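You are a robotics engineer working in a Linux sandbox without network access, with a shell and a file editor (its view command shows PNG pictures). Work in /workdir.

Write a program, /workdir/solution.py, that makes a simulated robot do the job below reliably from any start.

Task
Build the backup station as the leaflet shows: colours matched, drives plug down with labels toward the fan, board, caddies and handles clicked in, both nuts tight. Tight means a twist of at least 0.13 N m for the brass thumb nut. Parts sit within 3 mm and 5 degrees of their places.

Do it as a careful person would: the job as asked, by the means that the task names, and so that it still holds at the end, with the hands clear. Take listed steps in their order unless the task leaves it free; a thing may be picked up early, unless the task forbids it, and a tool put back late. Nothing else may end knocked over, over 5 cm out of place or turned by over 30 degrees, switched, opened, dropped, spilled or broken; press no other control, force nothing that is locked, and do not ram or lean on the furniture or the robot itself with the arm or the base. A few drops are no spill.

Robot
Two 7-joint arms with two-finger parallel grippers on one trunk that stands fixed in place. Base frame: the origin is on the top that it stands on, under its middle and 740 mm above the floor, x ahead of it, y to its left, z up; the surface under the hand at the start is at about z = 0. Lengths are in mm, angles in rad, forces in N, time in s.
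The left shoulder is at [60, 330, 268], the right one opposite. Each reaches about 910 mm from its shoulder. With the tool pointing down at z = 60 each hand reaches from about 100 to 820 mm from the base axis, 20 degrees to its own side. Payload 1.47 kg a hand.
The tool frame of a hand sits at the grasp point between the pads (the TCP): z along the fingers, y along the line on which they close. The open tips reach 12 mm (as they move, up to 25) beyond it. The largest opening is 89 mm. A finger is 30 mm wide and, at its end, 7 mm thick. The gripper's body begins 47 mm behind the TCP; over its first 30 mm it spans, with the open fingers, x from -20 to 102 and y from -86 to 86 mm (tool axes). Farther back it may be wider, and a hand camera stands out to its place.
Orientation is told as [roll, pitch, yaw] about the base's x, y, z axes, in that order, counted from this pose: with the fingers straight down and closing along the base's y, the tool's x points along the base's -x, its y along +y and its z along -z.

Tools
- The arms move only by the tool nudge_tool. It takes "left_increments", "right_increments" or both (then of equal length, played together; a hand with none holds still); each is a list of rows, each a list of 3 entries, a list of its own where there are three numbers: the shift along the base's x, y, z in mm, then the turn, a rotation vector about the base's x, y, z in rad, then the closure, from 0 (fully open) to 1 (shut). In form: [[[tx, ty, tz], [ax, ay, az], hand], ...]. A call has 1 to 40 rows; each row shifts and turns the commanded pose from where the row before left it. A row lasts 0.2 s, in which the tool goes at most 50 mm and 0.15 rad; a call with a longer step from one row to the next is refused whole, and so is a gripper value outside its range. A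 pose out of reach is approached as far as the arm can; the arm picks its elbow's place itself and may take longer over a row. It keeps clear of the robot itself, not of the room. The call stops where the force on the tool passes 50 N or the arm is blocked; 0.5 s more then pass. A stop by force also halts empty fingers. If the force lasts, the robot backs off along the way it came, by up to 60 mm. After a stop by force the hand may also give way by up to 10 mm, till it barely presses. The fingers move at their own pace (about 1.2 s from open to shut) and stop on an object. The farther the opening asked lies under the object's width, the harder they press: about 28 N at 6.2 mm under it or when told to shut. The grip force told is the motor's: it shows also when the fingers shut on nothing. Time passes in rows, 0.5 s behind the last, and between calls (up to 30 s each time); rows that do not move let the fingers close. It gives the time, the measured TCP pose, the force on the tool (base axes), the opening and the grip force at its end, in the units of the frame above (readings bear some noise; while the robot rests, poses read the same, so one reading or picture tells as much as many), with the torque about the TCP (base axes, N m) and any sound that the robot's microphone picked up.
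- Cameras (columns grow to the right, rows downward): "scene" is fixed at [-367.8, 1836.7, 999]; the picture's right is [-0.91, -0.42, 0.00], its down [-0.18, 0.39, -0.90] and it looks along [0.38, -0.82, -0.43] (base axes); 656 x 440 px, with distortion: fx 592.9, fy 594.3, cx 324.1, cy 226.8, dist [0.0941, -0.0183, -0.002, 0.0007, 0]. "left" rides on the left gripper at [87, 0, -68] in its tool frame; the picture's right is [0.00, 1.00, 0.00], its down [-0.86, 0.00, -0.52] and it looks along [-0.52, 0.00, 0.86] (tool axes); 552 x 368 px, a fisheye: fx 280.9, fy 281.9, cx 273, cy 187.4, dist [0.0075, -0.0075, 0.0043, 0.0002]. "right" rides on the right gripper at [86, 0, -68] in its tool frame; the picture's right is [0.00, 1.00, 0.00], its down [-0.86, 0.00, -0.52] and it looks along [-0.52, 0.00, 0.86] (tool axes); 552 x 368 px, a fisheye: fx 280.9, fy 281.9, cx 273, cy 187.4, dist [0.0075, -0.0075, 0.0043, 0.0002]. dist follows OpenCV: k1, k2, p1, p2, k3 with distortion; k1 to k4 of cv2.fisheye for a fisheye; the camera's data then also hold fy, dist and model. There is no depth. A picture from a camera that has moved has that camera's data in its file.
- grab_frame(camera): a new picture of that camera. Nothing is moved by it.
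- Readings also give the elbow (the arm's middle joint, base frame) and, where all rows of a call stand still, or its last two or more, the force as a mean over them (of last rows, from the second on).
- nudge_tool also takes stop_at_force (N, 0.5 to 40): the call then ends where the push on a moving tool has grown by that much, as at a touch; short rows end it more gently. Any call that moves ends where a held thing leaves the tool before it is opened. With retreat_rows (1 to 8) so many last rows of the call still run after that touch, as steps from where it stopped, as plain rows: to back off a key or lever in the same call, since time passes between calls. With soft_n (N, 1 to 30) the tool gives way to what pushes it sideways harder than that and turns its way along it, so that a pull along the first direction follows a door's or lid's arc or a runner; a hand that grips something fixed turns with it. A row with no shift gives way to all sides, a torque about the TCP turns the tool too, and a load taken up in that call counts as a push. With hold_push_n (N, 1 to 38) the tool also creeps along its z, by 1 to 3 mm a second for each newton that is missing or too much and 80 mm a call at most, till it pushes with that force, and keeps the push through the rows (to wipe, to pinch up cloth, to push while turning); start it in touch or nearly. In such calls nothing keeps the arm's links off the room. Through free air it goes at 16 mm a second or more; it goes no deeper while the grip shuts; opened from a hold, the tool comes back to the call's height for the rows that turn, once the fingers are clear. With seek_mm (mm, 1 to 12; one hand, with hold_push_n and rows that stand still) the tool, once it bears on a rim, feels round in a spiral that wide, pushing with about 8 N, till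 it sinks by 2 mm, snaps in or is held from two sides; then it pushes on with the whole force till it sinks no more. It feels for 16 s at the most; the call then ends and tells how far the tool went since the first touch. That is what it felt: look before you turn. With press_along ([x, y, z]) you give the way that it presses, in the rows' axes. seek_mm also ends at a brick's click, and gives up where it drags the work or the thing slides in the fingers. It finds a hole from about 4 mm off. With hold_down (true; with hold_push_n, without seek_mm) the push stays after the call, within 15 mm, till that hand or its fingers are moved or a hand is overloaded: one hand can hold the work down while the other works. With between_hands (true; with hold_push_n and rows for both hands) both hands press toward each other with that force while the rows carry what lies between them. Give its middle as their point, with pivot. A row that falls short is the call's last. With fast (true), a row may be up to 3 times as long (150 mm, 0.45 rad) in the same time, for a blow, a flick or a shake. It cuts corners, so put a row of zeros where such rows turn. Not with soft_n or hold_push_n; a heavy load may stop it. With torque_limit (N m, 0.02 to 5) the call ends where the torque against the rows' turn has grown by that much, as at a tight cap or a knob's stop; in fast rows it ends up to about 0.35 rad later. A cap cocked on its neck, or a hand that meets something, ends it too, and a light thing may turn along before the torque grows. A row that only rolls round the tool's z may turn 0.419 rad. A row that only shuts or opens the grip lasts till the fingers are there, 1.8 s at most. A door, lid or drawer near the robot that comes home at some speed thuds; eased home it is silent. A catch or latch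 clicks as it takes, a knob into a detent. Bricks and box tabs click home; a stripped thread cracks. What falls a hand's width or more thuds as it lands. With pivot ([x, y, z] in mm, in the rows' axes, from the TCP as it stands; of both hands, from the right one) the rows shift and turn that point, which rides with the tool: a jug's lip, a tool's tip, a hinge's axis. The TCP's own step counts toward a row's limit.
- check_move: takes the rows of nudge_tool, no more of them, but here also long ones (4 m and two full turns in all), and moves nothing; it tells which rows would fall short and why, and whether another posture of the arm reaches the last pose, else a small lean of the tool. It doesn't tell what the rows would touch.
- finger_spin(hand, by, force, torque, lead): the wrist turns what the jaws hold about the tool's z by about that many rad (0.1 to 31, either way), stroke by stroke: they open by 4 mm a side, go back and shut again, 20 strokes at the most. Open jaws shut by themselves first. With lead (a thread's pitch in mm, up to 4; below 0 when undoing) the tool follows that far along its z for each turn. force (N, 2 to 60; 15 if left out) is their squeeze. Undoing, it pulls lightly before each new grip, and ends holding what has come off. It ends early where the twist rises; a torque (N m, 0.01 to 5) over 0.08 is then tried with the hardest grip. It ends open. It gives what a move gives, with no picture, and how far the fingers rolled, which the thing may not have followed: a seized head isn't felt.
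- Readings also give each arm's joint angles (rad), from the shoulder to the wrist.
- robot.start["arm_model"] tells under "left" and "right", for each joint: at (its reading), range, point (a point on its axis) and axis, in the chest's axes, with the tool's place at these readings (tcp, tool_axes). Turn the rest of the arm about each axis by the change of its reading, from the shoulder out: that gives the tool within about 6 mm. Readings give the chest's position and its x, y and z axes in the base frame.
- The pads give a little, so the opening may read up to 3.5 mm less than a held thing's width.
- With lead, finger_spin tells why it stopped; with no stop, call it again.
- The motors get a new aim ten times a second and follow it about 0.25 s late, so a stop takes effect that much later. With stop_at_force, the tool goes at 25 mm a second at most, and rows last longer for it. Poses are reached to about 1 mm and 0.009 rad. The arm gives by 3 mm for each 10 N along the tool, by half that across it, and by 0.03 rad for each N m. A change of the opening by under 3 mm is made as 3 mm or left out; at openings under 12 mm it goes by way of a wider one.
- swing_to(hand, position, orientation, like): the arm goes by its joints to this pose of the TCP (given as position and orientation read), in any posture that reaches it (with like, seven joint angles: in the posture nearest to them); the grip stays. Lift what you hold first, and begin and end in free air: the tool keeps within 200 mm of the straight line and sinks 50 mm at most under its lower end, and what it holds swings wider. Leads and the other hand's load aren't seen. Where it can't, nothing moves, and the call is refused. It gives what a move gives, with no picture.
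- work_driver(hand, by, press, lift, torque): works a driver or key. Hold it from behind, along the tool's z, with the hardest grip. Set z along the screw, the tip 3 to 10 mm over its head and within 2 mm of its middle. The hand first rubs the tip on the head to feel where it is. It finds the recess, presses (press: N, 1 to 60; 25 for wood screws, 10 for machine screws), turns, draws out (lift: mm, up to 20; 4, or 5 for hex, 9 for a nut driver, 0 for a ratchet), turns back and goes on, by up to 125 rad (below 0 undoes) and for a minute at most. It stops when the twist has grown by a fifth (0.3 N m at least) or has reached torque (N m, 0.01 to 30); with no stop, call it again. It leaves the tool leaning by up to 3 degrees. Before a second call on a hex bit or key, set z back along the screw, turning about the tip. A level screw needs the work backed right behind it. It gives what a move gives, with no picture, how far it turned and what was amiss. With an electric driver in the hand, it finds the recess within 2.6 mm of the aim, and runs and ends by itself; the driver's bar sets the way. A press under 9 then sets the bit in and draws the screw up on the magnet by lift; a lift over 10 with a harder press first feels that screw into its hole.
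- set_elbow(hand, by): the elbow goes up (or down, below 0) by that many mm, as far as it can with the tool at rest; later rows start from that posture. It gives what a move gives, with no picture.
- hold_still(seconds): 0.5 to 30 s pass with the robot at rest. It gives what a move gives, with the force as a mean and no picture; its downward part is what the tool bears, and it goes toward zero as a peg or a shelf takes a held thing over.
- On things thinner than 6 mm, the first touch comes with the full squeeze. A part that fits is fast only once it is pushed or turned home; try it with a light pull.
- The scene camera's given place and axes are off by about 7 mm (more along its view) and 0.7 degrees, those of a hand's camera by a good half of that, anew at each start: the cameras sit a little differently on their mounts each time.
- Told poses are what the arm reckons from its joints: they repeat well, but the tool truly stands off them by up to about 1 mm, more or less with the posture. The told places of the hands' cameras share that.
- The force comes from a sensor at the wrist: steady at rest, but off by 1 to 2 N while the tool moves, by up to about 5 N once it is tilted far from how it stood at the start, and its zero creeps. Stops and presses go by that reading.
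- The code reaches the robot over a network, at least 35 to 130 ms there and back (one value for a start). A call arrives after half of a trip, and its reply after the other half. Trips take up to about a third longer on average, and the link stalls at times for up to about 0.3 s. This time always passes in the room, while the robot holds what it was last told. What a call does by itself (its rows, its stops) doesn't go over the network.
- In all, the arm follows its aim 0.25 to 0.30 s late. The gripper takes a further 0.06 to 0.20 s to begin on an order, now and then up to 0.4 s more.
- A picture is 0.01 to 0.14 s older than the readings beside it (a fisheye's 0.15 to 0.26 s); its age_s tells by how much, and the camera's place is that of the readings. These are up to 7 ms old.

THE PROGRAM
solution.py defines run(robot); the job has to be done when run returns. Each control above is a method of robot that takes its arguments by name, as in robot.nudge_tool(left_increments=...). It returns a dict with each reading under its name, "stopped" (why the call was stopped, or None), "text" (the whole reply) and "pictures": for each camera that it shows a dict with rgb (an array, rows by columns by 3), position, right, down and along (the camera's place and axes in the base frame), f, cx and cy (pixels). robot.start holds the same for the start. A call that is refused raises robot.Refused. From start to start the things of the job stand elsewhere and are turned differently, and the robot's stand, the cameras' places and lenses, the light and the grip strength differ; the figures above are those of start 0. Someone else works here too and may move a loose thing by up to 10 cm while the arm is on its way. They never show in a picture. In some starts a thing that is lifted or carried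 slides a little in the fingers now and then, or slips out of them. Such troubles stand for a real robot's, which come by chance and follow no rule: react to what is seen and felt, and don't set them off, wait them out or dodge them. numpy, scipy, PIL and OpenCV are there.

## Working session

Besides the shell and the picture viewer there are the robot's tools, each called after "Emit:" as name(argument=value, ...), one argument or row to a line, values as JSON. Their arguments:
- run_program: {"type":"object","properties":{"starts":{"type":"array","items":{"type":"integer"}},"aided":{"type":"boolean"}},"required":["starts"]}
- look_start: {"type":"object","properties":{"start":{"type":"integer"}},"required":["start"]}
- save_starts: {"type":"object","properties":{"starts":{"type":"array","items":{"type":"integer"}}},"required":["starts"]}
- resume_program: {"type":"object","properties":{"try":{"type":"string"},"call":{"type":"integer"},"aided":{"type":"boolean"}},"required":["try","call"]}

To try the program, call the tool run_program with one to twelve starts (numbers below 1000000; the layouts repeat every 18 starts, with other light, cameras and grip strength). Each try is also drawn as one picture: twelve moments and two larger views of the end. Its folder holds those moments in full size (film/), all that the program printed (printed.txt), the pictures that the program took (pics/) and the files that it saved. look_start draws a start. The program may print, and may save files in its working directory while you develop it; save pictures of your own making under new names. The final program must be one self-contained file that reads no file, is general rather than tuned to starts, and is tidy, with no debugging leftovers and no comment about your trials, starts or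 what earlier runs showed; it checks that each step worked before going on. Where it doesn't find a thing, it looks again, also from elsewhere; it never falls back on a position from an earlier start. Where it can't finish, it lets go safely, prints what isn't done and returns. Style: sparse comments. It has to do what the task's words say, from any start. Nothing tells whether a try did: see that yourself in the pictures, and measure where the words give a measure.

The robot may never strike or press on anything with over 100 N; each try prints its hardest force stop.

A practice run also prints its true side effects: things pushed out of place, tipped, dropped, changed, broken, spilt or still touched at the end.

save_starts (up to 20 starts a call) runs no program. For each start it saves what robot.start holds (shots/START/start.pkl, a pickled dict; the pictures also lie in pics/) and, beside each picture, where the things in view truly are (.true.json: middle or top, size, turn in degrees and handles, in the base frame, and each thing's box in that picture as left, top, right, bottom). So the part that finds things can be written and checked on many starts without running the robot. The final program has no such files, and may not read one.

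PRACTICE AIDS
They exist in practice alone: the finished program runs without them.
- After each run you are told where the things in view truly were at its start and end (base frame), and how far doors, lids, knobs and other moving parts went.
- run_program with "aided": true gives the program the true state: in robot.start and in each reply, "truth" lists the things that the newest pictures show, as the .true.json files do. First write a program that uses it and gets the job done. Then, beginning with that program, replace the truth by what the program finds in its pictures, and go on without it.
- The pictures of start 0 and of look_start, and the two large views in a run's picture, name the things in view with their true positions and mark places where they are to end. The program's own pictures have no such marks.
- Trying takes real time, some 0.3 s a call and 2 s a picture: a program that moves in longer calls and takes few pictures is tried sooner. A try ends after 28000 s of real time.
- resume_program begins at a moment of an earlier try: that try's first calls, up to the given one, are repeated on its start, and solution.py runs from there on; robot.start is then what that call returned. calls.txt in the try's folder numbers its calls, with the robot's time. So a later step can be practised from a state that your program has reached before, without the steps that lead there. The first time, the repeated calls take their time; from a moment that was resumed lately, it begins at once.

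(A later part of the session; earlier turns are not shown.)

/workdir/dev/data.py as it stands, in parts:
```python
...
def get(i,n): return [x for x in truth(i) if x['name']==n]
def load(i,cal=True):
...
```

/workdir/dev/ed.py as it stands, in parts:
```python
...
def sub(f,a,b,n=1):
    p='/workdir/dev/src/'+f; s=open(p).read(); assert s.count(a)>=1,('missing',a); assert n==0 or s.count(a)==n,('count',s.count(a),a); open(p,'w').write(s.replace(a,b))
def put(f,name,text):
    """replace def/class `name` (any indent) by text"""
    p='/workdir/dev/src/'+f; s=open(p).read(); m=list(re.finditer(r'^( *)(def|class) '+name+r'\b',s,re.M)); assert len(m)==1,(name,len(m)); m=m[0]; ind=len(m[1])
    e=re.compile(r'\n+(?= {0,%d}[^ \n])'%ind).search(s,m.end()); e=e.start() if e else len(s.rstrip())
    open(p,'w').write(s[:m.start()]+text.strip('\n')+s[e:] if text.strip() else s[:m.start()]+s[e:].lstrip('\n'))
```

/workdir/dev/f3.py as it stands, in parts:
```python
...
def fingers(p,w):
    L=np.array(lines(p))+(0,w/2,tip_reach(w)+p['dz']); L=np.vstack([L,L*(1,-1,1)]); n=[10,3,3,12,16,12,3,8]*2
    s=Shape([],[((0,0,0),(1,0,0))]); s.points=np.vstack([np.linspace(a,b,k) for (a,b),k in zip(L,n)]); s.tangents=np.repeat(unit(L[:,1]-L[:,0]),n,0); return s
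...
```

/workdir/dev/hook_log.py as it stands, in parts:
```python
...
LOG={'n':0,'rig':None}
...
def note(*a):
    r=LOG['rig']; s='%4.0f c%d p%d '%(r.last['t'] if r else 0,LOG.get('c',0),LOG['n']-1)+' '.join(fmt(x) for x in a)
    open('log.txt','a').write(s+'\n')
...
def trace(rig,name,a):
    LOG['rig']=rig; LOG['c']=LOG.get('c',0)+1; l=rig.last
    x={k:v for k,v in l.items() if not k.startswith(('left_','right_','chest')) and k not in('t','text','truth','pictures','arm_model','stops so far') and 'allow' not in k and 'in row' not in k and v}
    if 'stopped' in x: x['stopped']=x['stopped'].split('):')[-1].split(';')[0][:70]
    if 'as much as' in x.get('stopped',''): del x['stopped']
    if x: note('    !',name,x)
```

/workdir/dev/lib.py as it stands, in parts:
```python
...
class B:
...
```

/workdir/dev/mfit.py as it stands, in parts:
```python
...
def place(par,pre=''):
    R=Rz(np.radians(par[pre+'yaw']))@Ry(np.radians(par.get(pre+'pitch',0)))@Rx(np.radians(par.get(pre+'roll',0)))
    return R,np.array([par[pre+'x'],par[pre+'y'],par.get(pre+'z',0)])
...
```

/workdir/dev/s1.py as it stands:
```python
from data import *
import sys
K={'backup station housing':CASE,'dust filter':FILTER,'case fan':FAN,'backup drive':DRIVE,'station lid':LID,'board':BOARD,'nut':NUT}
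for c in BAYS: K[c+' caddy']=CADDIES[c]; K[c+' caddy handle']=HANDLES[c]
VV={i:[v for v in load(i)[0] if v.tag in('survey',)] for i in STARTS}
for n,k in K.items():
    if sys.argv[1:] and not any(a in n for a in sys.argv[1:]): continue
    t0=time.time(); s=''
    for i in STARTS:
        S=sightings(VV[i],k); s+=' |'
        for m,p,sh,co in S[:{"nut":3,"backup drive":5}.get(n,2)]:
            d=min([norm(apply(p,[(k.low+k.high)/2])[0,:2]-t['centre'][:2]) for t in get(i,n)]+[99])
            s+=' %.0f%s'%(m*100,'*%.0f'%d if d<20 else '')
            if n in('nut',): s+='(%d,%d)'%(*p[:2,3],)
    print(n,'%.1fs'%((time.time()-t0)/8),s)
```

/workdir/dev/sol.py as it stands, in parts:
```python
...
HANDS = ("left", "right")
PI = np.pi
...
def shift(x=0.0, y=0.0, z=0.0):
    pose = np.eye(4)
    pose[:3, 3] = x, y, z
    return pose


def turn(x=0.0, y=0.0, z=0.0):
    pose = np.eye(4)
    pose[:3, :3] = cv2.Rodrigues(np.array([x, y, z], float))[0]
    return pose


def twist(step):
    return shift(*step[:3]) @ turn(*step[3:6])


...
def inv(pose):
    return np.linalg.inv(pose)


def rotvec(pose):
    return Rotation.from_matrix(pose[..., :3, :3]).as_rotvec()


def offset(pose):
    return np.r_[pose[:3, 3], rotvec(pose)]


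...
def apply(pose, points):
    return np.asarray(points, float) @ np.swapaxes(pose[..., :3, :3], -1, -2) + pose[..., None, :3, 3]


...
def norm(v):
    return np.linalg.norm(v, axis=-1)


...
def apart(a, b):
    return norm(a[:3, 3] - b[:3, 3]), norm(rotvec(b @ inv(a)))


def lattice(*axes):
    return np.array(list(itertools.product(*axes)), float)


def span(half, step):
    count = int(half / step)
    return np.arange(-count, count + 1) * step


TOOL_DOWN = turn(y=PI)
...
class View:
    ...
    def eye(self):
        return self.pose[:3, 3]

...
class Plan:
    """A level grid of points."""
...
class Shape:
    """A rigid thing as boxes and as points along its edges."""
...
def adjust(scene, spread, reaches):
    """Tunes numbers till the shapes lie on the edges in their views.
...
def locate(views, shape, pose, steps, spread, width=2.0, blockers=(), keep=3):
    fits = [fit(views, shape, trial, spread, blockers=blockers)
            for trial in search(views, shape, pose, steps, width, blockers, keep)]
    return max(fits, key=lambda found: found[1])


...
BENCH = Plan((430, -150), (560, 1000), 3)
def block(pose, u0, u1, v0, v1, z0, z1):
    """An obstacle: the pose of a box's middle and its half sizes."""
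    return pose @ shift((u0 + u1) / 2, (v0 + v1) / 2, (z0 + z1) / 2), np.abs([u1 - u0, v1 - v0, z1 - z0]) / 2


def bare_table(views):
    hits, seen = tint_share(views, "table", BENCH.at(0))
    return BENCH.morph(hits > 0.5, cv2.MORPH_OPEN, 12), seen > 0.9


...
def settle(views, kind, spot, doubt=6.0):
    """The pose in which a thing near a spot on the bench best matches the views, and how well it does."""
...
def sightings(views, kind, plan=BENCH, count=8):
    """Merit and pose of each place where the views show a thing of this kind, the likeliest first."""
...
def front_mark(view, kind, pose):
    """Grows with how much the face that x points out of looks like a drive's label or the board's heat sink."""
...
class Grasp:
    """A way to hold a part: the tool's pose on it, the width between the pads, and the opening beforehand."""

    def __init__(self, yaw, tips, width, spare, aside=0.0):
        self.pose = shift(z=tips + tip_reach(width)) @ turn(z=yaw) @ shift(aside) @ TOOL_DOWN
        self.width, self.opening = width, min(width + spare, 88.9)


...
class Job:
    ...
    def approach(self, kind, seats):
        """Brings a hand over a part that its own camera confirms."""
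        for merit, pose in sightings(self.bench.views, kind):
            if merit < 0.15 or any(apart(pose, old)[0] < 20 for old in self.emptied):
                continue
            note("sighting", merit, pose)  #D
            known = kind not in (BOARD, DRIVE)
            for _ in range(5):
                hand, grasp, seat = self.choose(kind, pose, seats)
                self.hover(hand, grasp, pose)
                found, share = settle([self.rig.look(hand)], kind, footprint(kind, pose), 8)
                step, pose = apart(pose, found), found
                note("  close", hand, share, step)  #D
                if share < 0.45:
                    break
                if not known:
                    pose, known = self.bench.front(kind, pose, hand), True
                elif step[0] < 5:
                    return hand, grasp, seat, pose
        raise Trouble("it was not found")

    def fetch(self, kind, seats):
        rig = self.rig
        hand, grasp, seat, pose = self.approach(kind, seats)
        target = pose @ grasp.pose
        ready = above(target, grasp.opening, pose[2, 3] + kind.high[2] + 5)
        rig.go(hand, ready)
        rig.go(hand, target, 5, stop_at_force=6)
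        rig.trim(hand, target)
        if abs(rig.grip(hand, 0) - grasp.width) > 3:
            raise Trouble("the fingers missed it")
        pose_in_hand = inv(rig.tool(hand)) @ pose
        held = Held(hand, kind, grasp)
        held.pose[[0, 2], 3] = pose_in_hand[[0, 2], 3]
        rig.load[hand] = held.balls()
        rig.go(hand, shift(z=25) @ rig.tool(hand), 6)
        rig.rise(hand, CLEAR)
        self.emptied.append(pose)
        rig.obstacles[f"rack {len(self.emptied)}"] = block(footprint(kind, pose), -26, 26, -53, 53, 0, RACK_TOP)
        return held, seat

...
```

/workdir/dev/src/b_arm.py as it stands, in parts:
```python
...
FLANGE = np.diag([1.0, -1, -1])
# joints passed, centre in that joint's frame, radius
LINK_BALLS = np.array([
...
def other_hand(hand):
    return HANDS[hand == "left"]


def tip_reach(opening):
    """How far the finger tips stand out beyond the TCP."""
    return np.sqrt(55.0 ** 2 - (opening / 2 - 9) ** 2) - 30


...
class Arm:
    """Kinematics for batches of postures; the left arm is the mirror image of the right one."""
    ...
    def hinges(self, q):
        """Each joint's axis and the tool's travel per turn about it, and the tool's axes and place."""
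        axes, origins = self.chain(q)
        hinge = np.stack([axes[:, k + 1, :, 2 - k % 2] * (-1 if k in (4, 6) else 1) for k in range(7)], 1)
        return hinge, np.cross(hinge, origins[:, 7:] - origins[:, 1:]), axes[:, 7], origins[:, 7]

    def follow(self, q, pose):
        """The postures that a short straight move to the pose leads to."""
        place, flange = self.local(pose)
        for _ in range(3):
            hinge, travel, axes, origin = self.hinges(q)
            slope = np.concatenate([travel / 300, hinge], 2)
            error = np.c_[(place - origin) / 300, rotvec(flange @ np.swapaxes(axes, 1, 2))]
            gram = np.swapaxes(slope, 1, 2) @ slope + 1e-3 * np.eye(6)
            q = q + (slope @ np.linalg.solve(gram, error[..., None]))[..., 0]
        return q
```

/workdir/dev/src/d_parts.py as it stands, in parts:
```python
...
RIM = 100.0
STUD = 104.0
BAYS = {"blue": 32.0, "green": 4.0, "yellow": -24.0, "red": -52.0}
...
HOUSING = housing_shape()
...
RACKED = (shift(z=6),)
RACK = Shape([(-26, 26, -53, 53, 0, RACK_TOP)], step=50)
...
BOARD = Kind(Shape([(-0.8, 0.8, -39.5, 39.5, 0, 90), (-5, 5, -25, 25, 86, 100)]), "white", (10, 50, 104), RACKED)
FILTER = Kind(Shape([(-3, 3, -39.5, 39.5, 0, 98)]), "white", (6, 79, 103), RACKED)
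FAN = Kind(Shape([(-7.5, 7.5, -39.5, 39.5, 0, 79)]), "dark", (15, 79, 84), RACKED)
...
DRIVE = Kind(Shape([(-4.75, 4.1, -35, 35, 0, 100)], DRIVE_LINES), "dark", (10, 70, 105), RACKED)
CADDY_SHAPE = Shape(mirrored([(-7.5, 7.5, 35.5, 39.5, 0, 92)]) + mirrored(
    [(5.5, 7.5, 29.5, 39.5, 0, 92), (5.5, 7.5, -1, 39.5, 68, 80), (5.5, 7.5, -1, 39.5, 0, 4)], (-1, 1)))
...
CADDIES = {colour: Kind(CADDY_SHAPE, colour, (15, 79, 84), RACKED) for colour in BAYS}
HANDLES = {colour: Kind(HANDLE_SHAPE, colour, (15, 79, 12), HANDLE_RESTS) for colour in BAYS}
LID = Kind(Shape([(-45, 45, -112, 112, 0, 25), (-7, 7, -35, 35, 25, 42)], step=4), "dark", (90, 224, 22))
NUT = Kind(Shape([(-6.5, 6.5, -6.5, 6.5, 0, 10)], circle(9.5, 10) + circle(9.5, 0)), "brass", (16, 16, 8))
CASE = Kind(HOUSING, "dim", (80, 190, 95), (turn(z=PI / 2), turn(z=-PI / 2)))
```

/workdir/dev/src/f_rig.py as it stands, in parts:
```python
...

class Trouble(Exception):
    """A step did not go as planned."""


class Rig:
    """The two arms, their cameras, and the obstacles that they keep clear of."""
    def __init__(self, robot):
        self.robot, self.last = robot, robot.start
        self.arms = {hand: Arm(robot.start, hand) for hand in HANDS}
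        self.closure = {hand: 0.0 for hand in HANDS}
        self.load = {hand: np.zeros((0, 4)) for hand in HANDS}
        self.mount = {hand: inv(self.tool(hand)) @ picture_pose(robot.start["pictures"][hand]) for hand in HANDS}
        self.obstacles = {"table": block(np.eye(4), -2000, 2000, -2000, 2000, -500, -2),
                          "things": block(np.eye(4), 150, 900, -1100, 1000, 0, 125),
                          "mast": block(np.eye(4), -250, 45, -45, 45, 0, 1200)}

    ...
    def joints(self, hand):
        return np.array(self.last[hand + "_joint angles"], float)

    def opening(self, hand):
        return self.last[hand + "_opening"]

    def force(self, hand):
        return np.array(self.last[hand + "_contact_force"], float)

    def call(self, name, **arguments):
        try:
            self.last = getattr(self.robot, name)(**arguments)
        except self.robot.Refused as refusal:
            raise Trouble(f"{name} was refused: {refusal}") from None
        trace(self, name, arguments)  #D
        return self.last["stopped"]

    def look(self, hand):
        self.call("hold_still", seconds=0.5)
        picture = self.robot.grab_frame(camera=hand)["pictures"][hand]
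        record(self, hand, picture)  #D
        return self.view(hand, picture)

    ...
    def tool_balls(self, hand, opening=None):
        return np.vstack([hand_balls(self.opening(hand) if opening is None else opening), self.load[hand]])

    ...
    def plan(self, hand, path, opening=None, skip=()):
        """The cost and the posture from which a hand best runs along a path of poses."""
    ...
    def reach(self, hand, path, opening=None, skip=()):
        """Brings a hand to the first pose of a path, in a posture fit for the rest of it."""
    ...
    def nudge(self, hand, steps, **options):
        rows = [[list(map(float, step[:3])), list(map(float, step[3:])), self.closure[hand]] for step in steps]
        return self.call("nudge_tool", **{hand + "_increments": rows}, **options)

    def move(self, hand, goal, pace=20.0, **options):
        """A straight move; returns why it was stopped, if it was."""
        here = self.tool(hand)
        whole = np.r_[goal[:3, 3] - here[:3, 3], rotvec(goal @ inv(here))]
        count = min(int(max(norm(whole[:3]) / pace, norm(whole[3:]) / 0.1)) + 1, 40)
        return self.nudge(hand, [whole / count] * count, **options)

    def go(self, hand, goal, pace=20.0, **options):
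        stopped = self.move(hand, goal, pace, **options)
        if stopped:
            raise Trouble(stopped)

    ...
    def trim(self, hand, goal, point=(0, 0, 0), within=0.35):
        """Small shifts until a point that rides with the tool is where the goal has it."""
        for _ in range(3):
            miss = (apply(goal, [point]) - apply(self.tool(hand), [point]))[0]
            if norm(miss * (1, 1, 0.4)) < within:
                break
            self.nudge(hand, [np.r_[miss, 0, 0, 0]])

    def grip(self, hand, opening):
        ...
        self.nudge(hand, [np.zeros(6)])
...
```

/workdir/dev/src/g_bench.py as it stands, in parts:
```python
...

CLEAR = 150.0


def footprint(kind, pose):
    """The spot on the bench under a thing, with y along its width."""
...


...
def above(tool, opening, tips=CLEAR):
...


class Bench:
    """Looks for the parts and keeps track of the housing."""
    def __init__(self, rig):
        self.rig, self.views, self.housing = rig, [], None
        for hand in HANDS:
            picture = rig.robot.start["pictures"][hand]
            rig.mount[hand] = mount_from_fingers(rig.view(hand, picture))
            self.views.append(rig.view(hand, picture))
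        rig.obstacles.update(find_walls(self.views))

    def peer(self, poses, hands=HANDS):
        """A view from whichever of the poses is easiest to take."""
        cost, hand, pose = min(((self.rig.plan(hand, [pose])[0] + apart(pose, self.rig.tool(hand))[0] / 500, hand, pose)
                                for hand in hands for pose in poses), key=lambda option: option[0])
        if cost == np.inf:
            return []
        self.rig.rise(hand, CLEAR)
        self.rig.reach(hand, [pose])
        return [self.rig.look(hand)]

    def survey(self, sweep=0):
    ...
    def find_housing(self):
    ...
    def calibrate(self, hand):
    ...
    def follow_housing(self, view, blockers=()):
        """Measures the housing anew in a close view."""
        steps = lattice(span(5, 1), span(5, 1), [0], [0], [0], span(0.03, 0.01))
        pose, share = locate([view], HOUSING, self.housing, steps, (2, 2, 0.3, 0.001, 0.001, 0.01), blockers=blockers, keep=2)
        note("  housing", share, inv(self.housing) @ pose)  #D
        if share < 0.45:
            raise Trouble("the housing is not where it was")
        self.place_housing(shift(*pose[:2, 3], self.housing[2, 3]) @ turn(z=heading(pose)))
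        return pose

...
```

Emit:
run_program(
  starts=[1],
)

```text
start 1: the program ran to its end; ended at 84 s after 56 calls; force stops 0; side effects: none; picture: runs/010_start1/film.png
truly, at the start (base frame, mm): backup station housing middle [476.0, 3.0, 68.0], turned -91.0 degrees; backup drive middle [491.0, 325.0, 56.0], turned -94.0 degrees; backup drive middle [489.0, 287.0, 56.0], turned 86.0 degrees; backup drive middle [486.0, 249.0, 56.0], turned 86.0 degrees; backup drive middle [483.0, 211.0, 56.0], turned -94.0 degrees; case fan middle [480.0, 167.0, 46.0], turned -94.0 degrees; dust filter middle [388.0, -412.0, 55.0], turned -93.0 degrees; station lid middle [297.0, 10.0, 21.0], turned -92.0 degrees; red caddy middle [396.0, -243.0, 52.0], turned -93.0 degrees; red caddy handle middle [369.0, 267.0, 10.0], turned -76.0 degrees; yellow caddy middle [392.0, -333.0, 52.0], turned -93.0 degrees; yellow caddy handle middle [258.0, 356.0, 8.0], turned -89.0 degrees; green caddy middle [398.0, -199.0, 52.0], turned -93.0 degrees; green caddy handle middle [337.0, 171.0, 10.0], turned -124.0 degrees; blue caddy middle [394.0, -288.0, 52.0], turned -93.0 degrees; blue caddy handle middle [204.0, 239.0, 8.0], turned 160.0 degrees
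truly, at the end (base frame, mm): backup station housing middle [476.0, 3.0, 68.0], turned -91.0 degrees; backup drive middle [491.0, 325.0, 56.0], turned -94.0 degrees; backup drive middle [489.0, 287.0, 56.0], turned 86.0 degrees; backup drive middle [486.0, 249.0, 56.0], turned 86.0 degrees; backup drive middle [483.0, 211.0, 56.0], turned -94.0 degrees; case fan middle [480.0, 167.0, 46.0], turned -94.0 degrees; dust filter middle [388.0, -412.0, 55.0], turned -93.0 degrees; station lid middle [297.0, 10.0, 21.0], turned -92.0 degrees; red caddy middle [396.0, -243.0, 52.0], turned -93.0 degrees; red caddy handle middle [369.0, 267.0, 10.0], turned -76.0 degrees; yellow caddy middle [392.0, -333.0, 52.0], turned -93.0 degrees; yellow caddy handle middle [258.0, 356.0, 8.0], turned -89.0 degrees; green caddy middle [398.0, -199.0, 52.0], turned -93.0 degrees; green caddy handle middle [337.0, 171.0, 10.0], turned -124.0 degrees; blue caddy middle [394.0, -288.0, 52.0], turned -93.0 degrees; blue caddy handle middle [204.0, 239.0, 8.0], turned 160.0 degrees
the right hand cannot get there
0.5615964564021414 <330.0 0.0 260.0|695 942 -1133>
40 None <0.1 -0.3 -39.9|-1 4 -0> [30.93199559]
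20 None <0.2 0.2 -20.8|-3 4 -0> [21.20451364]
0 None <0.0 0.2 0.6|4 -5 -3> [14.63919576]
-10 None <-0.0 -0.6 10.0|-1 4 -0> [10.69475246]
```

```bash
cd /workdir/dev; cat > t.py <<'E'
from data import *
from scipy.optimize import nnls
D=pickle.load(open('../runs/010_start1/comp.pkl','rb')); st=pickle.load(open('../shots/1/start.pkl','rb')); A=[];b=[]
for h,r,t,L in D:
    arm=Arm(st,h); B=np.array([r,t,(0,0,1)]); rows=[];rhs=[]
    for c,T,q,F,M,s in L:
        hi,tr,_,_=arm.hinges(q[None]); tr=tr[0]*arm.mirror; hi=hi[0]*arm.mirror*arm.mirror[1]
        d=T[:3,3]-L[0][1][:3,3]
        if h=='right': print((B@c).round(1),(B@d).round(1),(B@F).round(1),(B@M).round(2),(1000*B@rotvec(T@inv(L[0][1]))).round())
        tau=tr@F/1000+hi@M; rows.append((tr*tau[:,None]).T); rhs.append(d-c)
    rows=np.array(rows); rhs=np.array(rhs); A+=list(rows-rows.mean(0)); b+=list(rhs-rhs.mean(0))
    F=np.array([B@l[3] for l in L]); print(np.linalg.lstsq(np.c_[F,np.ones(len(F))],rhs@B.T,rcond=None)[0][:3].round(3)); K=np.array([1500,1500,1000,1000,1000,800,800.]); print((B@tr.T/K@tr@B.T/1000).round(3))
A=np.vstack(A); b=np.hstack(b); x,res=nnls(A@np.array([[1,1,0,0,0,0,0],[0,0,1,1,1,0,0],[0,0,0,0,0,1,1]]).T,b); print(1/x,res/np.sqrt(len(b))); print(nnls((A/K).sum(1)[:,None],b))
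E
./py t.py
```

```text
[0. 0. 0.] [0. 0. 0.] [ 0.3 -0.   0.3] [ 0.01  0.02 -0.01] [ 0. -0.  0.]
[ 1. -0. -2.] [0. 0. 0.] [0.  0.4 3.4] [ 0.03 -0.02  0.  ] [0. 1. 0.]
[ 2. -0. -4.] [0.1 0.1 0. ] [-0.7 -0.3  6.4] [ 0.02 -0.03 -0.01] [ 0.  5. -0.]
[ 3. -0. -6.] [0.1 0.1 0. ] [-0.6  0.2  9.6] [ 0.04 -0.03  0.01] [ 0.  7. -0.]
[ 5. -0. -6.] [0.6 0.1 0. ] [-4.5 -0.1  7.5] [0.06 0.09 0.01] [ 1. 14. -1.]
[ 3. -0. -6.] [0.5 0.1 0. ] [-1.1  0.3  9.7] [ 0.03 -0.03  0.01] [ 0.  7. -0.]
[ 1.5 -0.  -6. ] [0.4 0.1 0. ] [ 1.4 -0.3 10.9] [ 0.04 -0.08  0.01] [ 0.  5. -0.]
[ 3. -0. -6.] [0.4 0.1 0. ] [-0.5  0.2 10. ] [ 0.03 -0.03  0.01] [ 0.  7. -0.]
[ 3.  2. -6.] [0.4 0.1 0. ] [ 0.  -2.6 10.2] [ 0.04 -0.01 -0.05] [-2.  7. -0.]
[ 3. -0. -6.] [0.5 0.1 0. ] [-0.6  0.1  9.7] [ 0.05 -0.01  0.02] [ 0.  7. -0.]
[ 3. -2. -6.] [ 0.5 -0.   0. ] [-1.   3.1  9.4] [0.03 0.02 0.06] [ 2.  7. -2.]
[ 3. -0. -6.] [0.5 0.1 0. ] [-0.6  0.1  9.8] [ 0.05 -0.01 -0.02] [ 0.  7. -2.]
[ 4. -0. -8.] [0.5 0.1 0. ] [-1.1 -0.5 12.7] [ 0.03 -0.04 -0.03] [ 1. 11. -2.]
[ 3. -0. -6.] [0.5 0.1 0. ] [-1.   0.3  9.7] [ 0.03 -0.05 -0.03] [ 0.  7. -2.]
[ 2. -0. -4.] [0.4 0.1 0. ] [-0.8 -0.1  6.7] [ 0.01 -0.   -0.02] [ 0.  5. -2.]
[ 1. -0. -2.] [0.5 0.1 0. ] [-0.5  0.3  3.8] [ 0.04 -0.01  0.  ] [ 0.  5. -2.]
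[[ 0.63 -0.02 -0.34]
 [ 0.09  0.65  0.02]
 [-0.22  0.01  0.61]]
[[ 0.34  0.01 -0.25]
 [ 0.01  0.49 -0.  ]
 [-0.25 -0.    0.26]]
[[ 0.61 -0.05 -0.28]
 [-0.08  0.25  0.02]
 [-0.27 -0.01  0.38]]
[[ 0.38 -0.03 -0.19]
 [-0.03  0.1   0.01]
 [-0.19  0.01  0.1 ]]
[ 479.25  787.65 2696.17] 0.6462442269813229
(array([1.78]), 6.759476880064221)
```

```bash
cd /workdir/dev; cat > e.py <<'E'
from ed import *
sub('b_arm.py','''# joints passed''','''STIFFNESS = np.array([1250, 1250, 830, 830, 830, 670, 670]) * 1000.0
# joints passed''')
sub('b_arm.py','''    def follow(self, q, pose):''','''    def give(self, q):
        """How far the tool yields to each newton on it."""
        _, travel, axes, _ = self.hinges(q[None])
        travel, along = travel[0] * self.mirror, axes[0, :, 2] * self.mirror
        return travel.T / STIFFNESS @ travel + 0.15 * (np.eye(3) + np.outer(along, along))

    def follow(self, q, pose):''')
sub('f_rig.py','''        self.closure = {hand: 0.0 for hand in HANDS}
''','''        self.closure = {hand: 0.0 for hand in HANDS}
        self.tare = {hand: np.zeros(3) for hand in HANDS}
        self.heard = ""
''')
sub('f_rig.py','''        return np.array(self.last[hand + "_contact_force"], float)
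''','''        return self.last.get(hand + "_mean force", self.last[hand + "_contact_force"]) - self.tare[hand]

    def tips(self, hand):
        return self.tool(hand)[2, 3] - tip_reach(self.opening(hand))
''')
sub('f_rig.py','''        trace(self, name''','''        self.heard += str(self.last.get("heard") or "")
        trace(self, name''')
put('f_rig.py','rise','''
    def rise(self, hand, height=CLEAR, pace=20.0):
        """Straight up until the hand and what it holds are above a height."""
        balls, tool = self.tool_balls(hand), self.tool(hand)
        missing = height - (apply(tool, balls[:, :3])[:, 2] - balls[:, 3]).min()
        if missing > 3:
            self.go(hand, shift(z=missing) @ tool, pace)

    def zero(self, hand):
        self.tare[hand] = self.tare[hand] + self.force(hand)

    def sink(self, hand, by, pace, force):
        """Straight down until something is felt; tells whether it was."""
        stopped = by > 0.2 and self.move(hand, shift(z=-by) @ self.tool(hand), pace, stop_at_force=force)
        if stopped and "force" not in stopped:
            raise Trouble(stopped)
        return bool(stopped)

    def bear(self, hand, push):
        """Presses straight down with this force; the arm's own give would also push sideways."""
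        step = self.arms[hand].give(self.joints(hand)) @ (self.force(hand) - (0, 0, push))
        count = int(norm(step) / 2.5) + 1
        self.nudge(hand, [np.r_[step / count, 0, 0, 0]] * count + [np.zeros(6)])
''')
sub('f_rig.py','class Trouble(','CLEAR = 150.0\n\n\nclass Trouble(')
sub('g_bench.py','CLEAR = 150.0\n\n\n','')
sub('g_bench.py','self.rig.rise(hand, CLEAR)','self.rig.rise(hand)')
put('g_bench.py','front','''
    def both_faces(self, kind, pose, hand):
        """Views of a standing part from either side, and its pose with x out of the label or heat sink."""
        spots = [shift(55, -10) @ turn(z=-PI / 2), shift(55, 10) @ turn(z=PI / 2), shift(-25) @ turn(z=PI)]
        views = []
        for face in (pose, pose @ turn(z=PI)):
            poses = [above(face @ spot @ TOOL_DOWN, 0) for spot in spots]
            views += self.peer(poses[:2], [hand]) or self.peer(poses)
        if len(views) < 2:
            raise Trouble("its faces cannot be seen")
        pose = settle(views, kind, footprint(kind, pose), 8)[0]
        faces = (pose, pose @ turn(z=PI))
        marks = [front_mark(view, kind, face) for view, face in zip(views, faces)]
        note("  front", marks)  #D
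        return views, faces[np.argmax(marks)]

    def candidates(self, kind, views, plan=BENCH):
        found = [(merit, pose) for merit, pose in sightings(views, kind, plan) if merit > 0.2
                 and (abs((inv(self.housing) @ footprint(kind, pose))[:2, 3]) > (112, 45)).any()]
        note("  candidates", [(merit, pose[:2, 3]) for merit, pose in found[:4]])  #D
        return [pose for merit, pose in found if merit > 0.6 * found[0][0]]

    def look_round(self, kind, pose, hand):
        """Where a fresh view from high above shows a thing that is not at its old place."""
        spot = shift(*pose[:2, 3])
        views = self.peer([spot @ turn(z=yaw) @ shift(0, 0, 330) @ turn(y=0.3) @ TOOL_DOWN for yaw in span(PI, PI / 4)], [hand])
        return self.candidates(kind, views, Plan(pose[:2, 3], (200, 200), 2.5))[:1] if views else []

    def free_spots(self, radius, near):
        bare = bare_table(self.views)[0]
        spots = BENCH.xy[::8, ::8][(cv2.distanceTransform(bare.astype(np.uint8), cv2.DIST_L2, 5) * BENCH.step > radius)[::8, ::8]]
        return [shift(*spot) for spot in sorted(spots, key=lambda spot: norm(spot - near[:2, 3]))]
''')
sub('g_bench.py','self.rig, self.views, self.housing = rig, [], None','self.rig, self.views, self.housing, self.shape = rig, [], None, HOUSING')
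sub('g_bench.py','locate([view], HOUSING,','locate([view], self.shape,')
sub('d_parts.py','''NUT = Kind''','''CLOSED = Shape([(-112, 112, -45, 45, 0, RIM + 25), (-35, 35, -7, 7, RIM + 25, RIM + 42)], step=4)
NUT = Kind''')
E
./py e.py
cat > src/h_job.py <<'E'
# ---------------------------------------------------------------- the job

HOUSING_PARTS = ("housing", "stud 1", "stud -1")
FACES, EDGES = (-PI / 2, PI / 2), (0, PI)


class Grasp:
    """A way to hold a part: the tool's pose on it, the width between the pads, and the opening beforehand."""

    def __init__(self, yaw, tips, width, aside=0.0, frame=np.eye(4)):
        self.pose = frame @ shift(z=tips + tip_reach(width)) @ turn(z=yaw) @ shift(aside) @ TOOL_DOWN
        self.width, self.opening = width, min(width + 15, 88.9)


class Step:
    """A part and its seat in the housing; mouth is the height at which it meets its guides."""

    def __init__(self, name, kind, grasps, seat, mouth=RIM, push=0, keyed=False, looks=(CLEAR,)):
        self.name, self.kind, self.grasps, self.mouth, self.push = name, kind, grasps, mouth, push
        self.keyed, self.looks = keyed, looks
        self.seats = [seat @ turn(z=yaw) for yaw in ([0] if keyed else EDGES + FACES * (kind is NUT))]


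def leaflet_steps():
    def ways(yaws, *how):
        return [Grasp(yaw, *how) for yaw in yaws]

    steps = [Step("board", BOARD, ways(FACES, 87, 10, 16), shift(-80.5, 0, 10), push=42, keyed=True),
             Step("dust filter", FILTER, ways(FACES, 88, 6, 16), shift(83, 0, 10), push=10),
             Step("fan", FAN, ways(FACES, 70, 15), shift(60, 0, 24), push=10)]
    steps += [Step(f"{colour} caddy", CADDIES[colour], ways(FACES, 71, 15), shift(u, 0, 10), push=42)
              for colour, u in BAYS.items()]
    steps += [Step(f"drive in the {colour} caddy", DRIVE, ways(EDGES, 84, 70), shift(u, 0, 14), 102, 28, True)
              for colour, u in BAYS.items()]
    steps += [Step(f"{colour} handle", HANDLES[colour], ways(FACES, 11, 15), shift(u, 0, 102), 114, 42, looks=(CLEAR, 55))
              for colour, u in BAYS.items()]
    steps += [Step("lid", LID, ways(FACES, 28, 14, -18), shift(z=RIM) @ turn(z=PI / 2), RIM + 13, 10, looks=(230,))]
    return steps + [Step(f"nut at the {end} end", NUT, ways(np.arange(8) * PI / 4, 2, 19), shift(u, 0, RIM + 25), RIM + 35,
                         looks=(CLEAR, 40)) for end, u in (("board", -STUD), ("fan", STUD))]


def upright(pose):
    return pose[2, 2] > 0.7


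class Held:
    """A part in a hand, its pose in the tool's frame, and where it came from."""

    def __init__(self, hand, kind, grasp, seen, origin):
        self.hand, self.kind, self.width, self.origin = hand, kind, grasp.width, origin
        self.taken = inv(grasp.pose)
        # The pads centre and square the part; only its place between them stays as it was.
        self.taken = twist(offset(seen @ grasp.pose) * (1, 0, 1, 0, 1, 0)) @ self.taken
        self.pose = self.taken

    def balls(self):
        cells = [np.linspace(a, b, 2 * int((b - a) / 20) + 3)[1::2] for a, b in zip(self.kind.low, self.kind.high)]
        centres = apply(self.pose, lattice(*cells))
        return np.c_[centres, np.full(len(centres), 10)]


class Job:
    def __init__(self, robot):
        self.rig = Rig(robot)
        self.bench = Bench(self.rig)
        self.emptied, self.held = [], None

    def seat_path(self, grasp_pose, seat):
        home = self.bench.housing @ seat
        return [shift(z=CLEAR + 5 - home[2, 3]) @ home @ grasp_pose, home @ grasp_pose]

    def best_seat(self, step, hand, grasp_pose, width):
        costs = [self.rig.plan(hand, self.seat_path(grasp_pose, seat), width, HOUSING_PARTS)[0] for seat in step.seats]
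        return min(costs), step.seats[np.argmin(costs)]

    def choose(self, step, pose):
        """The hand and grasp with which a part is easiest to take and to pass on."""
        kind, options = step.kind, []
        grasps = step.grasps if upright(pose) else [
            Grasp(yaw, 3, 2 * kind.high[1], frame=inv(pose) @ footprint(kind, pose)) for yaw in EDGES]
        for hand, grasp in itertools.product(HANDS, grasps):
            hover = above(pose @ grasp.pose, grasp.opening, step.looks[0])
            cost = self.rig.plan(hand, [hover, pose @ grasp.pose], grasp.opening, ["table"])[0]
            if cost == np.inf:
                continue
            cost += np.minimum(apart(hover, self.rig.tool(hand)), (100, 1)) @ (0.003, 0.3)
            if upright(pose):
                cost += min(self.best_seat(step, hand, grasp.pose, grasp.width)[0], 20)
            else:
                cost += min([self.best_seat(step, other_hand(hand), way.pose, way.width)[0] for way in step.grasps] + [20])
                cost += 10 * (grasp.pose[2, 0] > 0.5)
            options.append((cost, hand, grasp))
        if not options:
            raise Trouble("no hand can get at it")
        return min(options, key=lambda option: option[0])[1:]

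    def confirm(self, step, pose):
        """Brings a hand over a part; gives the hand, the grasp and the pose that its own camera shows."""
        rig, kind, views = self.rig, step.kind, []
        for _ in range(4):
            hand, grasp = self.choose(step, pose)
            if step.keyed and not views:
                views, pose = self.bench.both_faces(kind, pose, hand)
                continue
            rig.rise(hand)
            rig.grip(hand, grasp.opening)
            rig.reach(hand, [above(pose @ grasp.pose, grasp.opening, step.looks[0]), pose @ grasp.pose], skip=["table"])
            for tips in step.looks:
                if tips < step.looks[0]:
                    rig.go(hand, above(pose @ grasp.pose, grasp.opening, tips))
                found, share = settle(views + [rig.look(hand)], kind, footprint(kind, pose), 8)
                change, pose = apart(pose, found), found
                note("  close", hand, share, change, pose)  #D
                if share < 0.45:
                    return hand, None, None
                if change[0] > 6 or change[1] > 0.15:
                    break
            else:
                return hand, grasp, pose
        return hand, None, None

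    def approach(self, step):
        for sweep in range(3):
            if sweep:
                self.bench.survey(sweep)
                self.emptied = []
            poses = [pose for pose in self.bench.candidates(step.kind, self.bench.views)
                     if all(apart(pose, old)[0] > 20 for old in self.emptied)]
            for old in poses[:3]:
                hand, grasp, pose = self.confirm(step, old)
                if grasp is None:
                    for moved in self.bench.look_round(step.kind, old, hand):
                        hand, grasp, pose = self.confirm(step, moved)
                if grasp is not None:
                    return hand, grasp, pose
        raise Trouble("it was not found")

    def take(self, hand, kind, grasp, pose, origin):
        if abs(self.rig.grip(hand, 0) - grasp.width) > 3.5:
            note("  missed", self.rig.opening(hand))  #D
            self.rig.grip(hand, grasp.opening)
            raise Trouble("the fingers missed it")
        self.held = Held(hand, kind, grasp, inv(self.rig.tool(hand)) @ pose, origin)
        self.rig.load[hand] = self.held.balls()
        note("  taken", self.rig.opening(hand), self.held.taken @ grasp.pose)  #D

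    def let_go(self, held, spare):
        self.rig.grip(held.hand, self.rig.opening(held.hand) + spare)
        self.rig.load[held.hand] = np.zeros((0, 4))
        if held is self.held:
            self.held = None

    def fetch(self, step):
        rig, kind = self.rig, step.kind
        hand, grasp, pose = self.approach(step)
        target = pose @ grasp.pose
        top = apply(pose, lattice(*zip(kind.low, kind.high)))[:, 2].max()
        rig.go(hand, above(target, grasp.opening, top + 8))
        rig.go(hand, target, 4, stop_at_force=5)
        rig.trim(hand, target)
        self.take(hand, kind, grasp, pose, pose)
        self.emptied.append(pose)
        if kind.rests is RACKED:
            rig.obstacles[f"rack of the {step.name}"] = block(footprint(kind, pose), *RACK.boxes.ravel())
            rig.go(hand, shift(z=25) @ rig.tool(hand), 6)
        rig.rise(hand)

    def hand_over(self, step):
        """Passes a part that was picked up lying to the other hand, which takes it by its top."""
        rig, held, options = self.rig, self.held, []
        giver, taker = held.hand, other_hand(held.hand)
        toward = np.sign(rig.arms[taker].shoulder[1]) * PI / 2
        for yaw, flip in itertools.product((-0.5, 0, 0.5), EDGES):
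            pose = shift(320, 0, 270) @ turn(z=toward + yaw) @ turn(y=PI / 4 * (1 + max(held.pose[2, 2], 0))) @ turn(z=flip)
            if (pose @ inv(held.pose))[2, 2] < 0.2:
                cost = rig.plan(giver, [pose @ inv(held.pose)])[0]
                for grasp in step.grasps:
                    path = [pose @ grasp.pose @ shift(z=-80), pose @ grasp.pose]
                    options.append((cost + rig.plan(taker, path, grasp.opening)[0], pose, grasp, path))
        _, pose, grasp, path = min(options, key=lambda option: option[0])
        rig.rise(taker)
        rig.reach(giver, [pose @ inv(held.pose)])
        rig.grip(taker, grasp.opening)
        rig.reach(taker, path, skip=[giver])
        expected, views = rig.tool(giver) @ held.pose, []
        for back in (35, 0):
            views.append(rig.look(taker))
            steps = lattice(span(6, 1), span(3, 1), span(6, 2), [0], [0], [0])
            pose, share = locate(views, held.kind.shape, expected, steps, (1.5, 1.5, 1.5, 0.008, 0.03, 0.008), 3)
            note("  offered", share, inv(expected) @ pose)  #D
            rig.go(taker, pose @ grasp.pose @ shift(z=-back), 12, **({} if back else {"stop_at_force": 6}))
        self.take(taker, held.kind, grasp, pose, None)
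        self.let_go(held, 20)
        rig.go(taker, rig.tool(taker) @ shift(z=-80))

    def inspect(self, view):
        """Measures how the part sits in the fingers."""
        held = self.held
        thin = held.width < 30 and held.kind is not LID
        numbers, share = adjust(lambda numbers: [(view, held.kind.shape, view.tool @ twist(numbers) @ np.diag(
            [1, 1 + numbers[6], 1, 1]) @ held.taken, ())], (1.0, 0.4, 0.5, 0.006, 0.008, 0.004, 0.1 if thin else 0.003),
            (5, 4, 3, 2, 1.5, 1.5))
        note("  in hand", share, twist(numbers), numbers[6])  #D
        held.pose = twist(numbers) @ held.taken

    def foot(self):
        return (self.rig.tool(self.held.hand) @ self.held.pose)[2, 3]

    def feed(self, start, depth):
        """Lowers the held part from a tool pose until its foot is at a depth, feeling for the way in."""
        rig, hand = self.rig, self.held.hand
        offsets = lattice(span(4.5, 1.5), span(2, 1))
        for x, y in offsets[np.argsort(norm(offsets * (1, 1.6)), kind="stable")][:21]:
            goal = start @ shift(x, y)
            rig.go(hand, goal, 10)
            rig.trim(hand, goal, self.held.pose[:3, 3])
            rig.zero(hand)
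            for _ in range(3):
                if not rig.sink(hand, self.foot() - depth, 1.5, 3) or self.foot() < depth + 1:
                    return
                stuck = self.foot()
                rig.bear(hand, 6)
                rig.bear(hand, 9)
                note("  stuck", (x, y), stuck, self.foot(), rig.force(hand), rig.last[hand + "_moment"])  #D
                rig.bear(hand, 0)
                if self.foot() > stuck - 1:
                    break
            rig.go(hand, goal, 10)
        raise Trouble("it does not go in")

    def insert(self, step):
        rig, held, hand = self.rig, self.held, self.held.hand
        seat = self.best_seat(step, hand, inv(held.pose), held.width)[1]
        path = self.seat_path(inv(held.pose), seat)
        if held.kind is LID:
            across = self.bench.housing[:3, 1]
            path.insert(0, shift(*(-125 * np.sign(across[0]) * across)) @ path[0])
        rig.reach(hand, path, skip=HOUSING_PARTS)
        for height in (CLEAR,) if held.kind is LID else (step.mouth + 10, None):
            view = rig.look(hand)
            self.inspect(view)
            housing = self.bench.follow_housing(view, [(held.kind.shape, view.tool @ held.pose)])
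            home = housing @ seat @ inv(held.pose)
            if height:
                rig.go(hand, shift(z=height - seat[2, 3]) @ home)
        floor = housing[2, 3] + seat[2, 3]
        if held.kind is NUT:
            return nut_probe(self, home, floor)  #D
        self.feed(shift(z=step.mouth + 3 - seat[2, 3]) @ home, housing[2, 3] + step.mouth - 9)
        note("  fed", inv(housing @ seat) @ rig.tool(hand) @ held.pose)  #D
        lowest = self.foot() - rig.tips(hand) + step.mouth + 3 if held.kind is DRIVE else floor - 3
        rig.sink(hand, self.foot() - lowest, 5 if self.foot() - lowest > 20 else 2, 8)
        note("  down", inv(housing @ seat) @ rig.tool(hand) @ held.pose, rig.force(hand))  #D
        if self.foot() > max(lowest, floor) + 8:
            raise Trouble("it jams on the way in")
        self.let_go(held, 5)
        rig.rise(hand)

    def press_home(self, step, hand):
        """Presses on a part with shut fingers and checks by touch that it stands at its right height."""
        rig, kind = self.rig, step.kind
        home = self.bench.housing @ step.seats[0]
        top = home[2, 3] + (80 if kind.shape is CADDY_SHAPE else kind.high[2])
        tools = [home @ turn(z=yaw) @ TOOL_DOWN for yaw in (FACES if kind is FAN else EDGES)]
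        paths = [[above(tool, 0), above(tool, 0, top)] for tool in tools]
        path = min(paths, key=lambda path: rig.plan(hand, path, 0, HOUSING_PARTS)[0])
        rig.grip(hand, 0)
        rig.reach(hand, path, skip=HOUSING_PARTS)
        rig.look(hand)  #D
        rig.go(hand, shift(z=14) @ path[1])
        rig.zero(hand)
        rig.sink(hand, 20, 2, 3)
        note("  touch", rig.tips(hand) - top)  #D
        for push in np.r_[np.arange(14, step.push - 1, 12), step.push]:
            rig.bear(hand, push)
            note("  push", push, rig.force(hand), rig.tips(hand) - top, inv(path[1]) @ rig.tool(hand))  #D
            if "snap" in rig.heard:
                break
        rig.bear(hand, 3)
        proud = rig.tips(hand) - top
        note("  proud", proud, rig.force(hand), rig.heard)  #D
        rig.rise(hand)

    def install(self, step):
        note("==", step.name)  #D
        self.fetch(step)
        if self.held.pose[2, 2] > -0.7:
            self.hand_over(step)
        hand, self.rig.heard = self.held.hand, ""
        self.insert(step)
        if step.push:
            self.press_home(step, hand)
E
cat > hook_a.py <<'E'
def nut_probe(job,home,floor):
    rig,held=job.rig,job.held; h=held.hand
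    rig.go(h,shift(z=13)@home); rig.trim(h,shift(z=13)@home); rig.look(h); rig.zero(h); rig.sink(h,12,1,3); note('nut foot',job.foot()-floor); rig.look(h)
    for k in range(3):
        rig.call('finger_spin',hand=h,by=10,lead=1.0,torque=0.2); note('spin',job.foot()-floor,rig.last['text'].split('chest axes')[-1][60:],rig.force(h),rig.opening(h))
        if rig.last['stopped']: break
    rig.look(h); rig.load[h]=np.zeros((0,4)); job.held=None; rig.grip(h,35); rig.rise(h); rig.look(h)
def run(robot):
    job=Job(robot); b=job.bench; LOG['extra']=lambda:(b.housing,job.held and (job.held.taken,job.held.pose))
    try:
        b.find_housing()
        for h in ('left','right'): b.calibrate(h)
        for k,s in enumerate(leaflet_steps()):
            pickle.dump((job.rig.mount,job.rig.obstacles,b.housing,job.emptied,job.rig.closure,LOG['c']),open('state%d.pkl'%k,'wb'))
            job.install(s)
            if s.kind is LID: b.shape=CLOSED
    except Exception: note(traceback.format_exc()[-700:])
E
./mk hook_log.py hook_a.py; ./py -c "import solution"; ./py s1.py drive fan nut board
```

```text
Traceback (most recent call last):
  File "/workdir/dev/s1.py", line 11, in <module>
    for m,p,sh,co in S[:{"nut":3,"backup drive":5}.get(n,2)]:
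        ^^^^^^^^^
ValueError: not enough values to unpack (expected 4, got 2)
```

Emit:
run_program(
  starts=[1,7],
)

```text
start 1: the program ran to its end; ended at 282 s after 197 calls; force stops 0; side effects: wn caddy blue is still touched; wn fan is still touched; wn filter is still touched; picture: runs/011_start1/film.png
truly, at the start (base frame, mm): backup station housing middle [476.0, 3.0, 68.0], turned -91.0 degrees; backup drive middle [491.0, 325.0, 56.0], turned -94.0 degrees; backup drive middle [489.0, 287.0, 56.0], turned 86.0 degrees; backup drive middle [486.0, 249.0, 56.0], turned 86.0 degrees; backup drive middle [483.0, 211.0, 56.0], turned -94.0 degrees; case fan middle [480.0, 167.0, 46.0], turned -94.0 degrees; dust filter middle [388.0, -412.0, 55.0], turned -93.0 degrees; station lid middle [297.0, 10.0, 21.0], turned -92.0 degrees; red caddy middle [396.0, -243.0, 52.0], turned -93.0 degrees; red caddy handle middle [369.0, 267.0, 10.0], turned -76.0 degrees; yellow caddy middle [392.0, -333.0, 52.0], turned -93.0 degrees; yellow caddy handle middle [258.0, 356.0, 8.0], turned -89.0 degrees; green caddy middle [398.0, -199.0, 52.0], turned -93.0 degrees; green caddy handle middle [337.0, 171.0, 10.0], turned -124.0 degrees; blue caddy middle [394.0, -288.0, 52.0], turned -93.0 degrees; blue caddy handle middle [204.0, 239.0, 8.0], turned 160.0 degrees
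truly, at the end (base frame, mm): backup station housing middle [291.0, 487.0, 302.0], turned -90.0 degrees; backup drive middle [502.0, 379.0, 56.0], turned -94.0 degrees; backup drive middle [499.0, 341.0, 56.0], turned 86.0 degrees; backup drive middle [496.0, 303.0, 56.0], turned 86.0 degrees; backup drive middle [493.0, 265.0, 56.0], turned -94.0 degrees; case fan middle [291.0, 426.0, 305.0], turned -90.0 degrees; dust filter middle [292.0, 402.0, 300.0], turned -90.0 degrees; station lid middle [297.0, 10.0, 21.0], turned -92.0 degrees; red caddy middle [396.0, -243.0, 52.0], turned -93.0 degrees; red caddy handle middle [369.0, 267.0, 10.0], turned -76.0 degrees; yellow caddy middle [392.0, -333.0, 52.0], turned -93.0 degrees; yellow caddy handle middle [258.0, 356.0, 8.0], turned -89.0 degrees; green caddy middle [398.0, -199.0, 52.0], turned -93.0 degrees; green caddy handle middle [337.0, 171.0, 10.0], turned -124.0 degrees; blue caddy middle [475.0, -28.0, 201.0], turned -91.0 degrees; blue caddy handle middle [204.0, 239.0, 8.0], turned 160.0 degrees

start 7: the program ran to its end; ended at 245 s after 172 calls; force stops 0; side effects: wn caddy blue is still touched; wn fan is still touched; wn filter is still touched; picture: runs/011_start7/film.png
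truly, at the start (base frame, mm): backup station housing middle [390.0, -96.0, 68.0], turned -92.0 degrees; backup drive middle [474.0, 274.0, 56.0], turned -104.0 degrees; backup drive middle [465.0, 237.0, 56.0], turned 76.0 degrees; backup drive middle [455.0, 201.0, 56.0], turned 76.0 degrees; backup drive middle [446.0, 164.0, 56.0], turned -104.0 degrees; case fan middle [435.0, 121.0, 46.0], turned -104.0 degrees; dust filter middle [323.0, -455.0, 55.0], turned -100.0 degrees; station lid middle [204.0, 99.0, 21.0], turned 165.0 degrees; red caddy middle [351.0, -289.0, 52.0], turned -100.0 degrees; red caddy handle middle [262.0, -121.0, 8.0], turned -153.0 degrees; yellow caddy middle [336.0, -377.0, 52.0], turned -100.0 degrees; yellow caddy handle middle [278.0, 189.0, 10.0], turned -132.0 degrees; green caddy middle [359.0, -244.0, 52.0], turned -100.0 degrees; green caddy handle middle [235.0, 330.0, 8.0], turned 93.0 degrees; blue caddy middle [344.0, -333.0, 52.0], turned -100.0 degrees; blue caddy handle middle [311.0, 241.0, 10.0], turned -105.0 degrees
truly, at the end (base frame, mm): backup station housing middle [290.0, 485.0, 295.0], turned -90.0 degrees; backup drive middle [474.0, 274.0, 56.0], turned -104.0 degrees; backup drive middle [465.0, 237.0, 56.0], turned 76.0 degrees; backup drive middle [455.0, 201.0, 56.0], turned 76.0 degrees; backup drive middle [446.0, 164.0, 56.0], turned -104.0 degrees; case fan middle [290.0, 424.0, 301.0], turned -90.0 degrees; dust filter middle [290.0, 400.0, 297.0], turned 90.0 degrees; station lid middle [204.0, 99.0, 21.0], turned 165.0 degrees; red caddy middle [351.0, -289.0, 52.0], turned -100.0 degrees; red caddy handle middle [262.0, -121.0, 8.0], turned -153.0 degrees; yellow caddy middle [336.0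, -377.0, 52.0], turned -100.0 degrees; yellow caddy handle middle [278.0, 189.0, 10.0], turned -132.0 degrees; green caddy middle [359.0, -244.0, 52.0], turned -100.0 degrees; green caddy handle middle [235.0, 330.0, 8.0], turned 93.0 degrees; blue caddy middle [389.0, -129.0, 201.0], turned -92.0 degrees; blue caddy handle middle [311.0, 241.0, 10.0], turned -105.0 degrees
```

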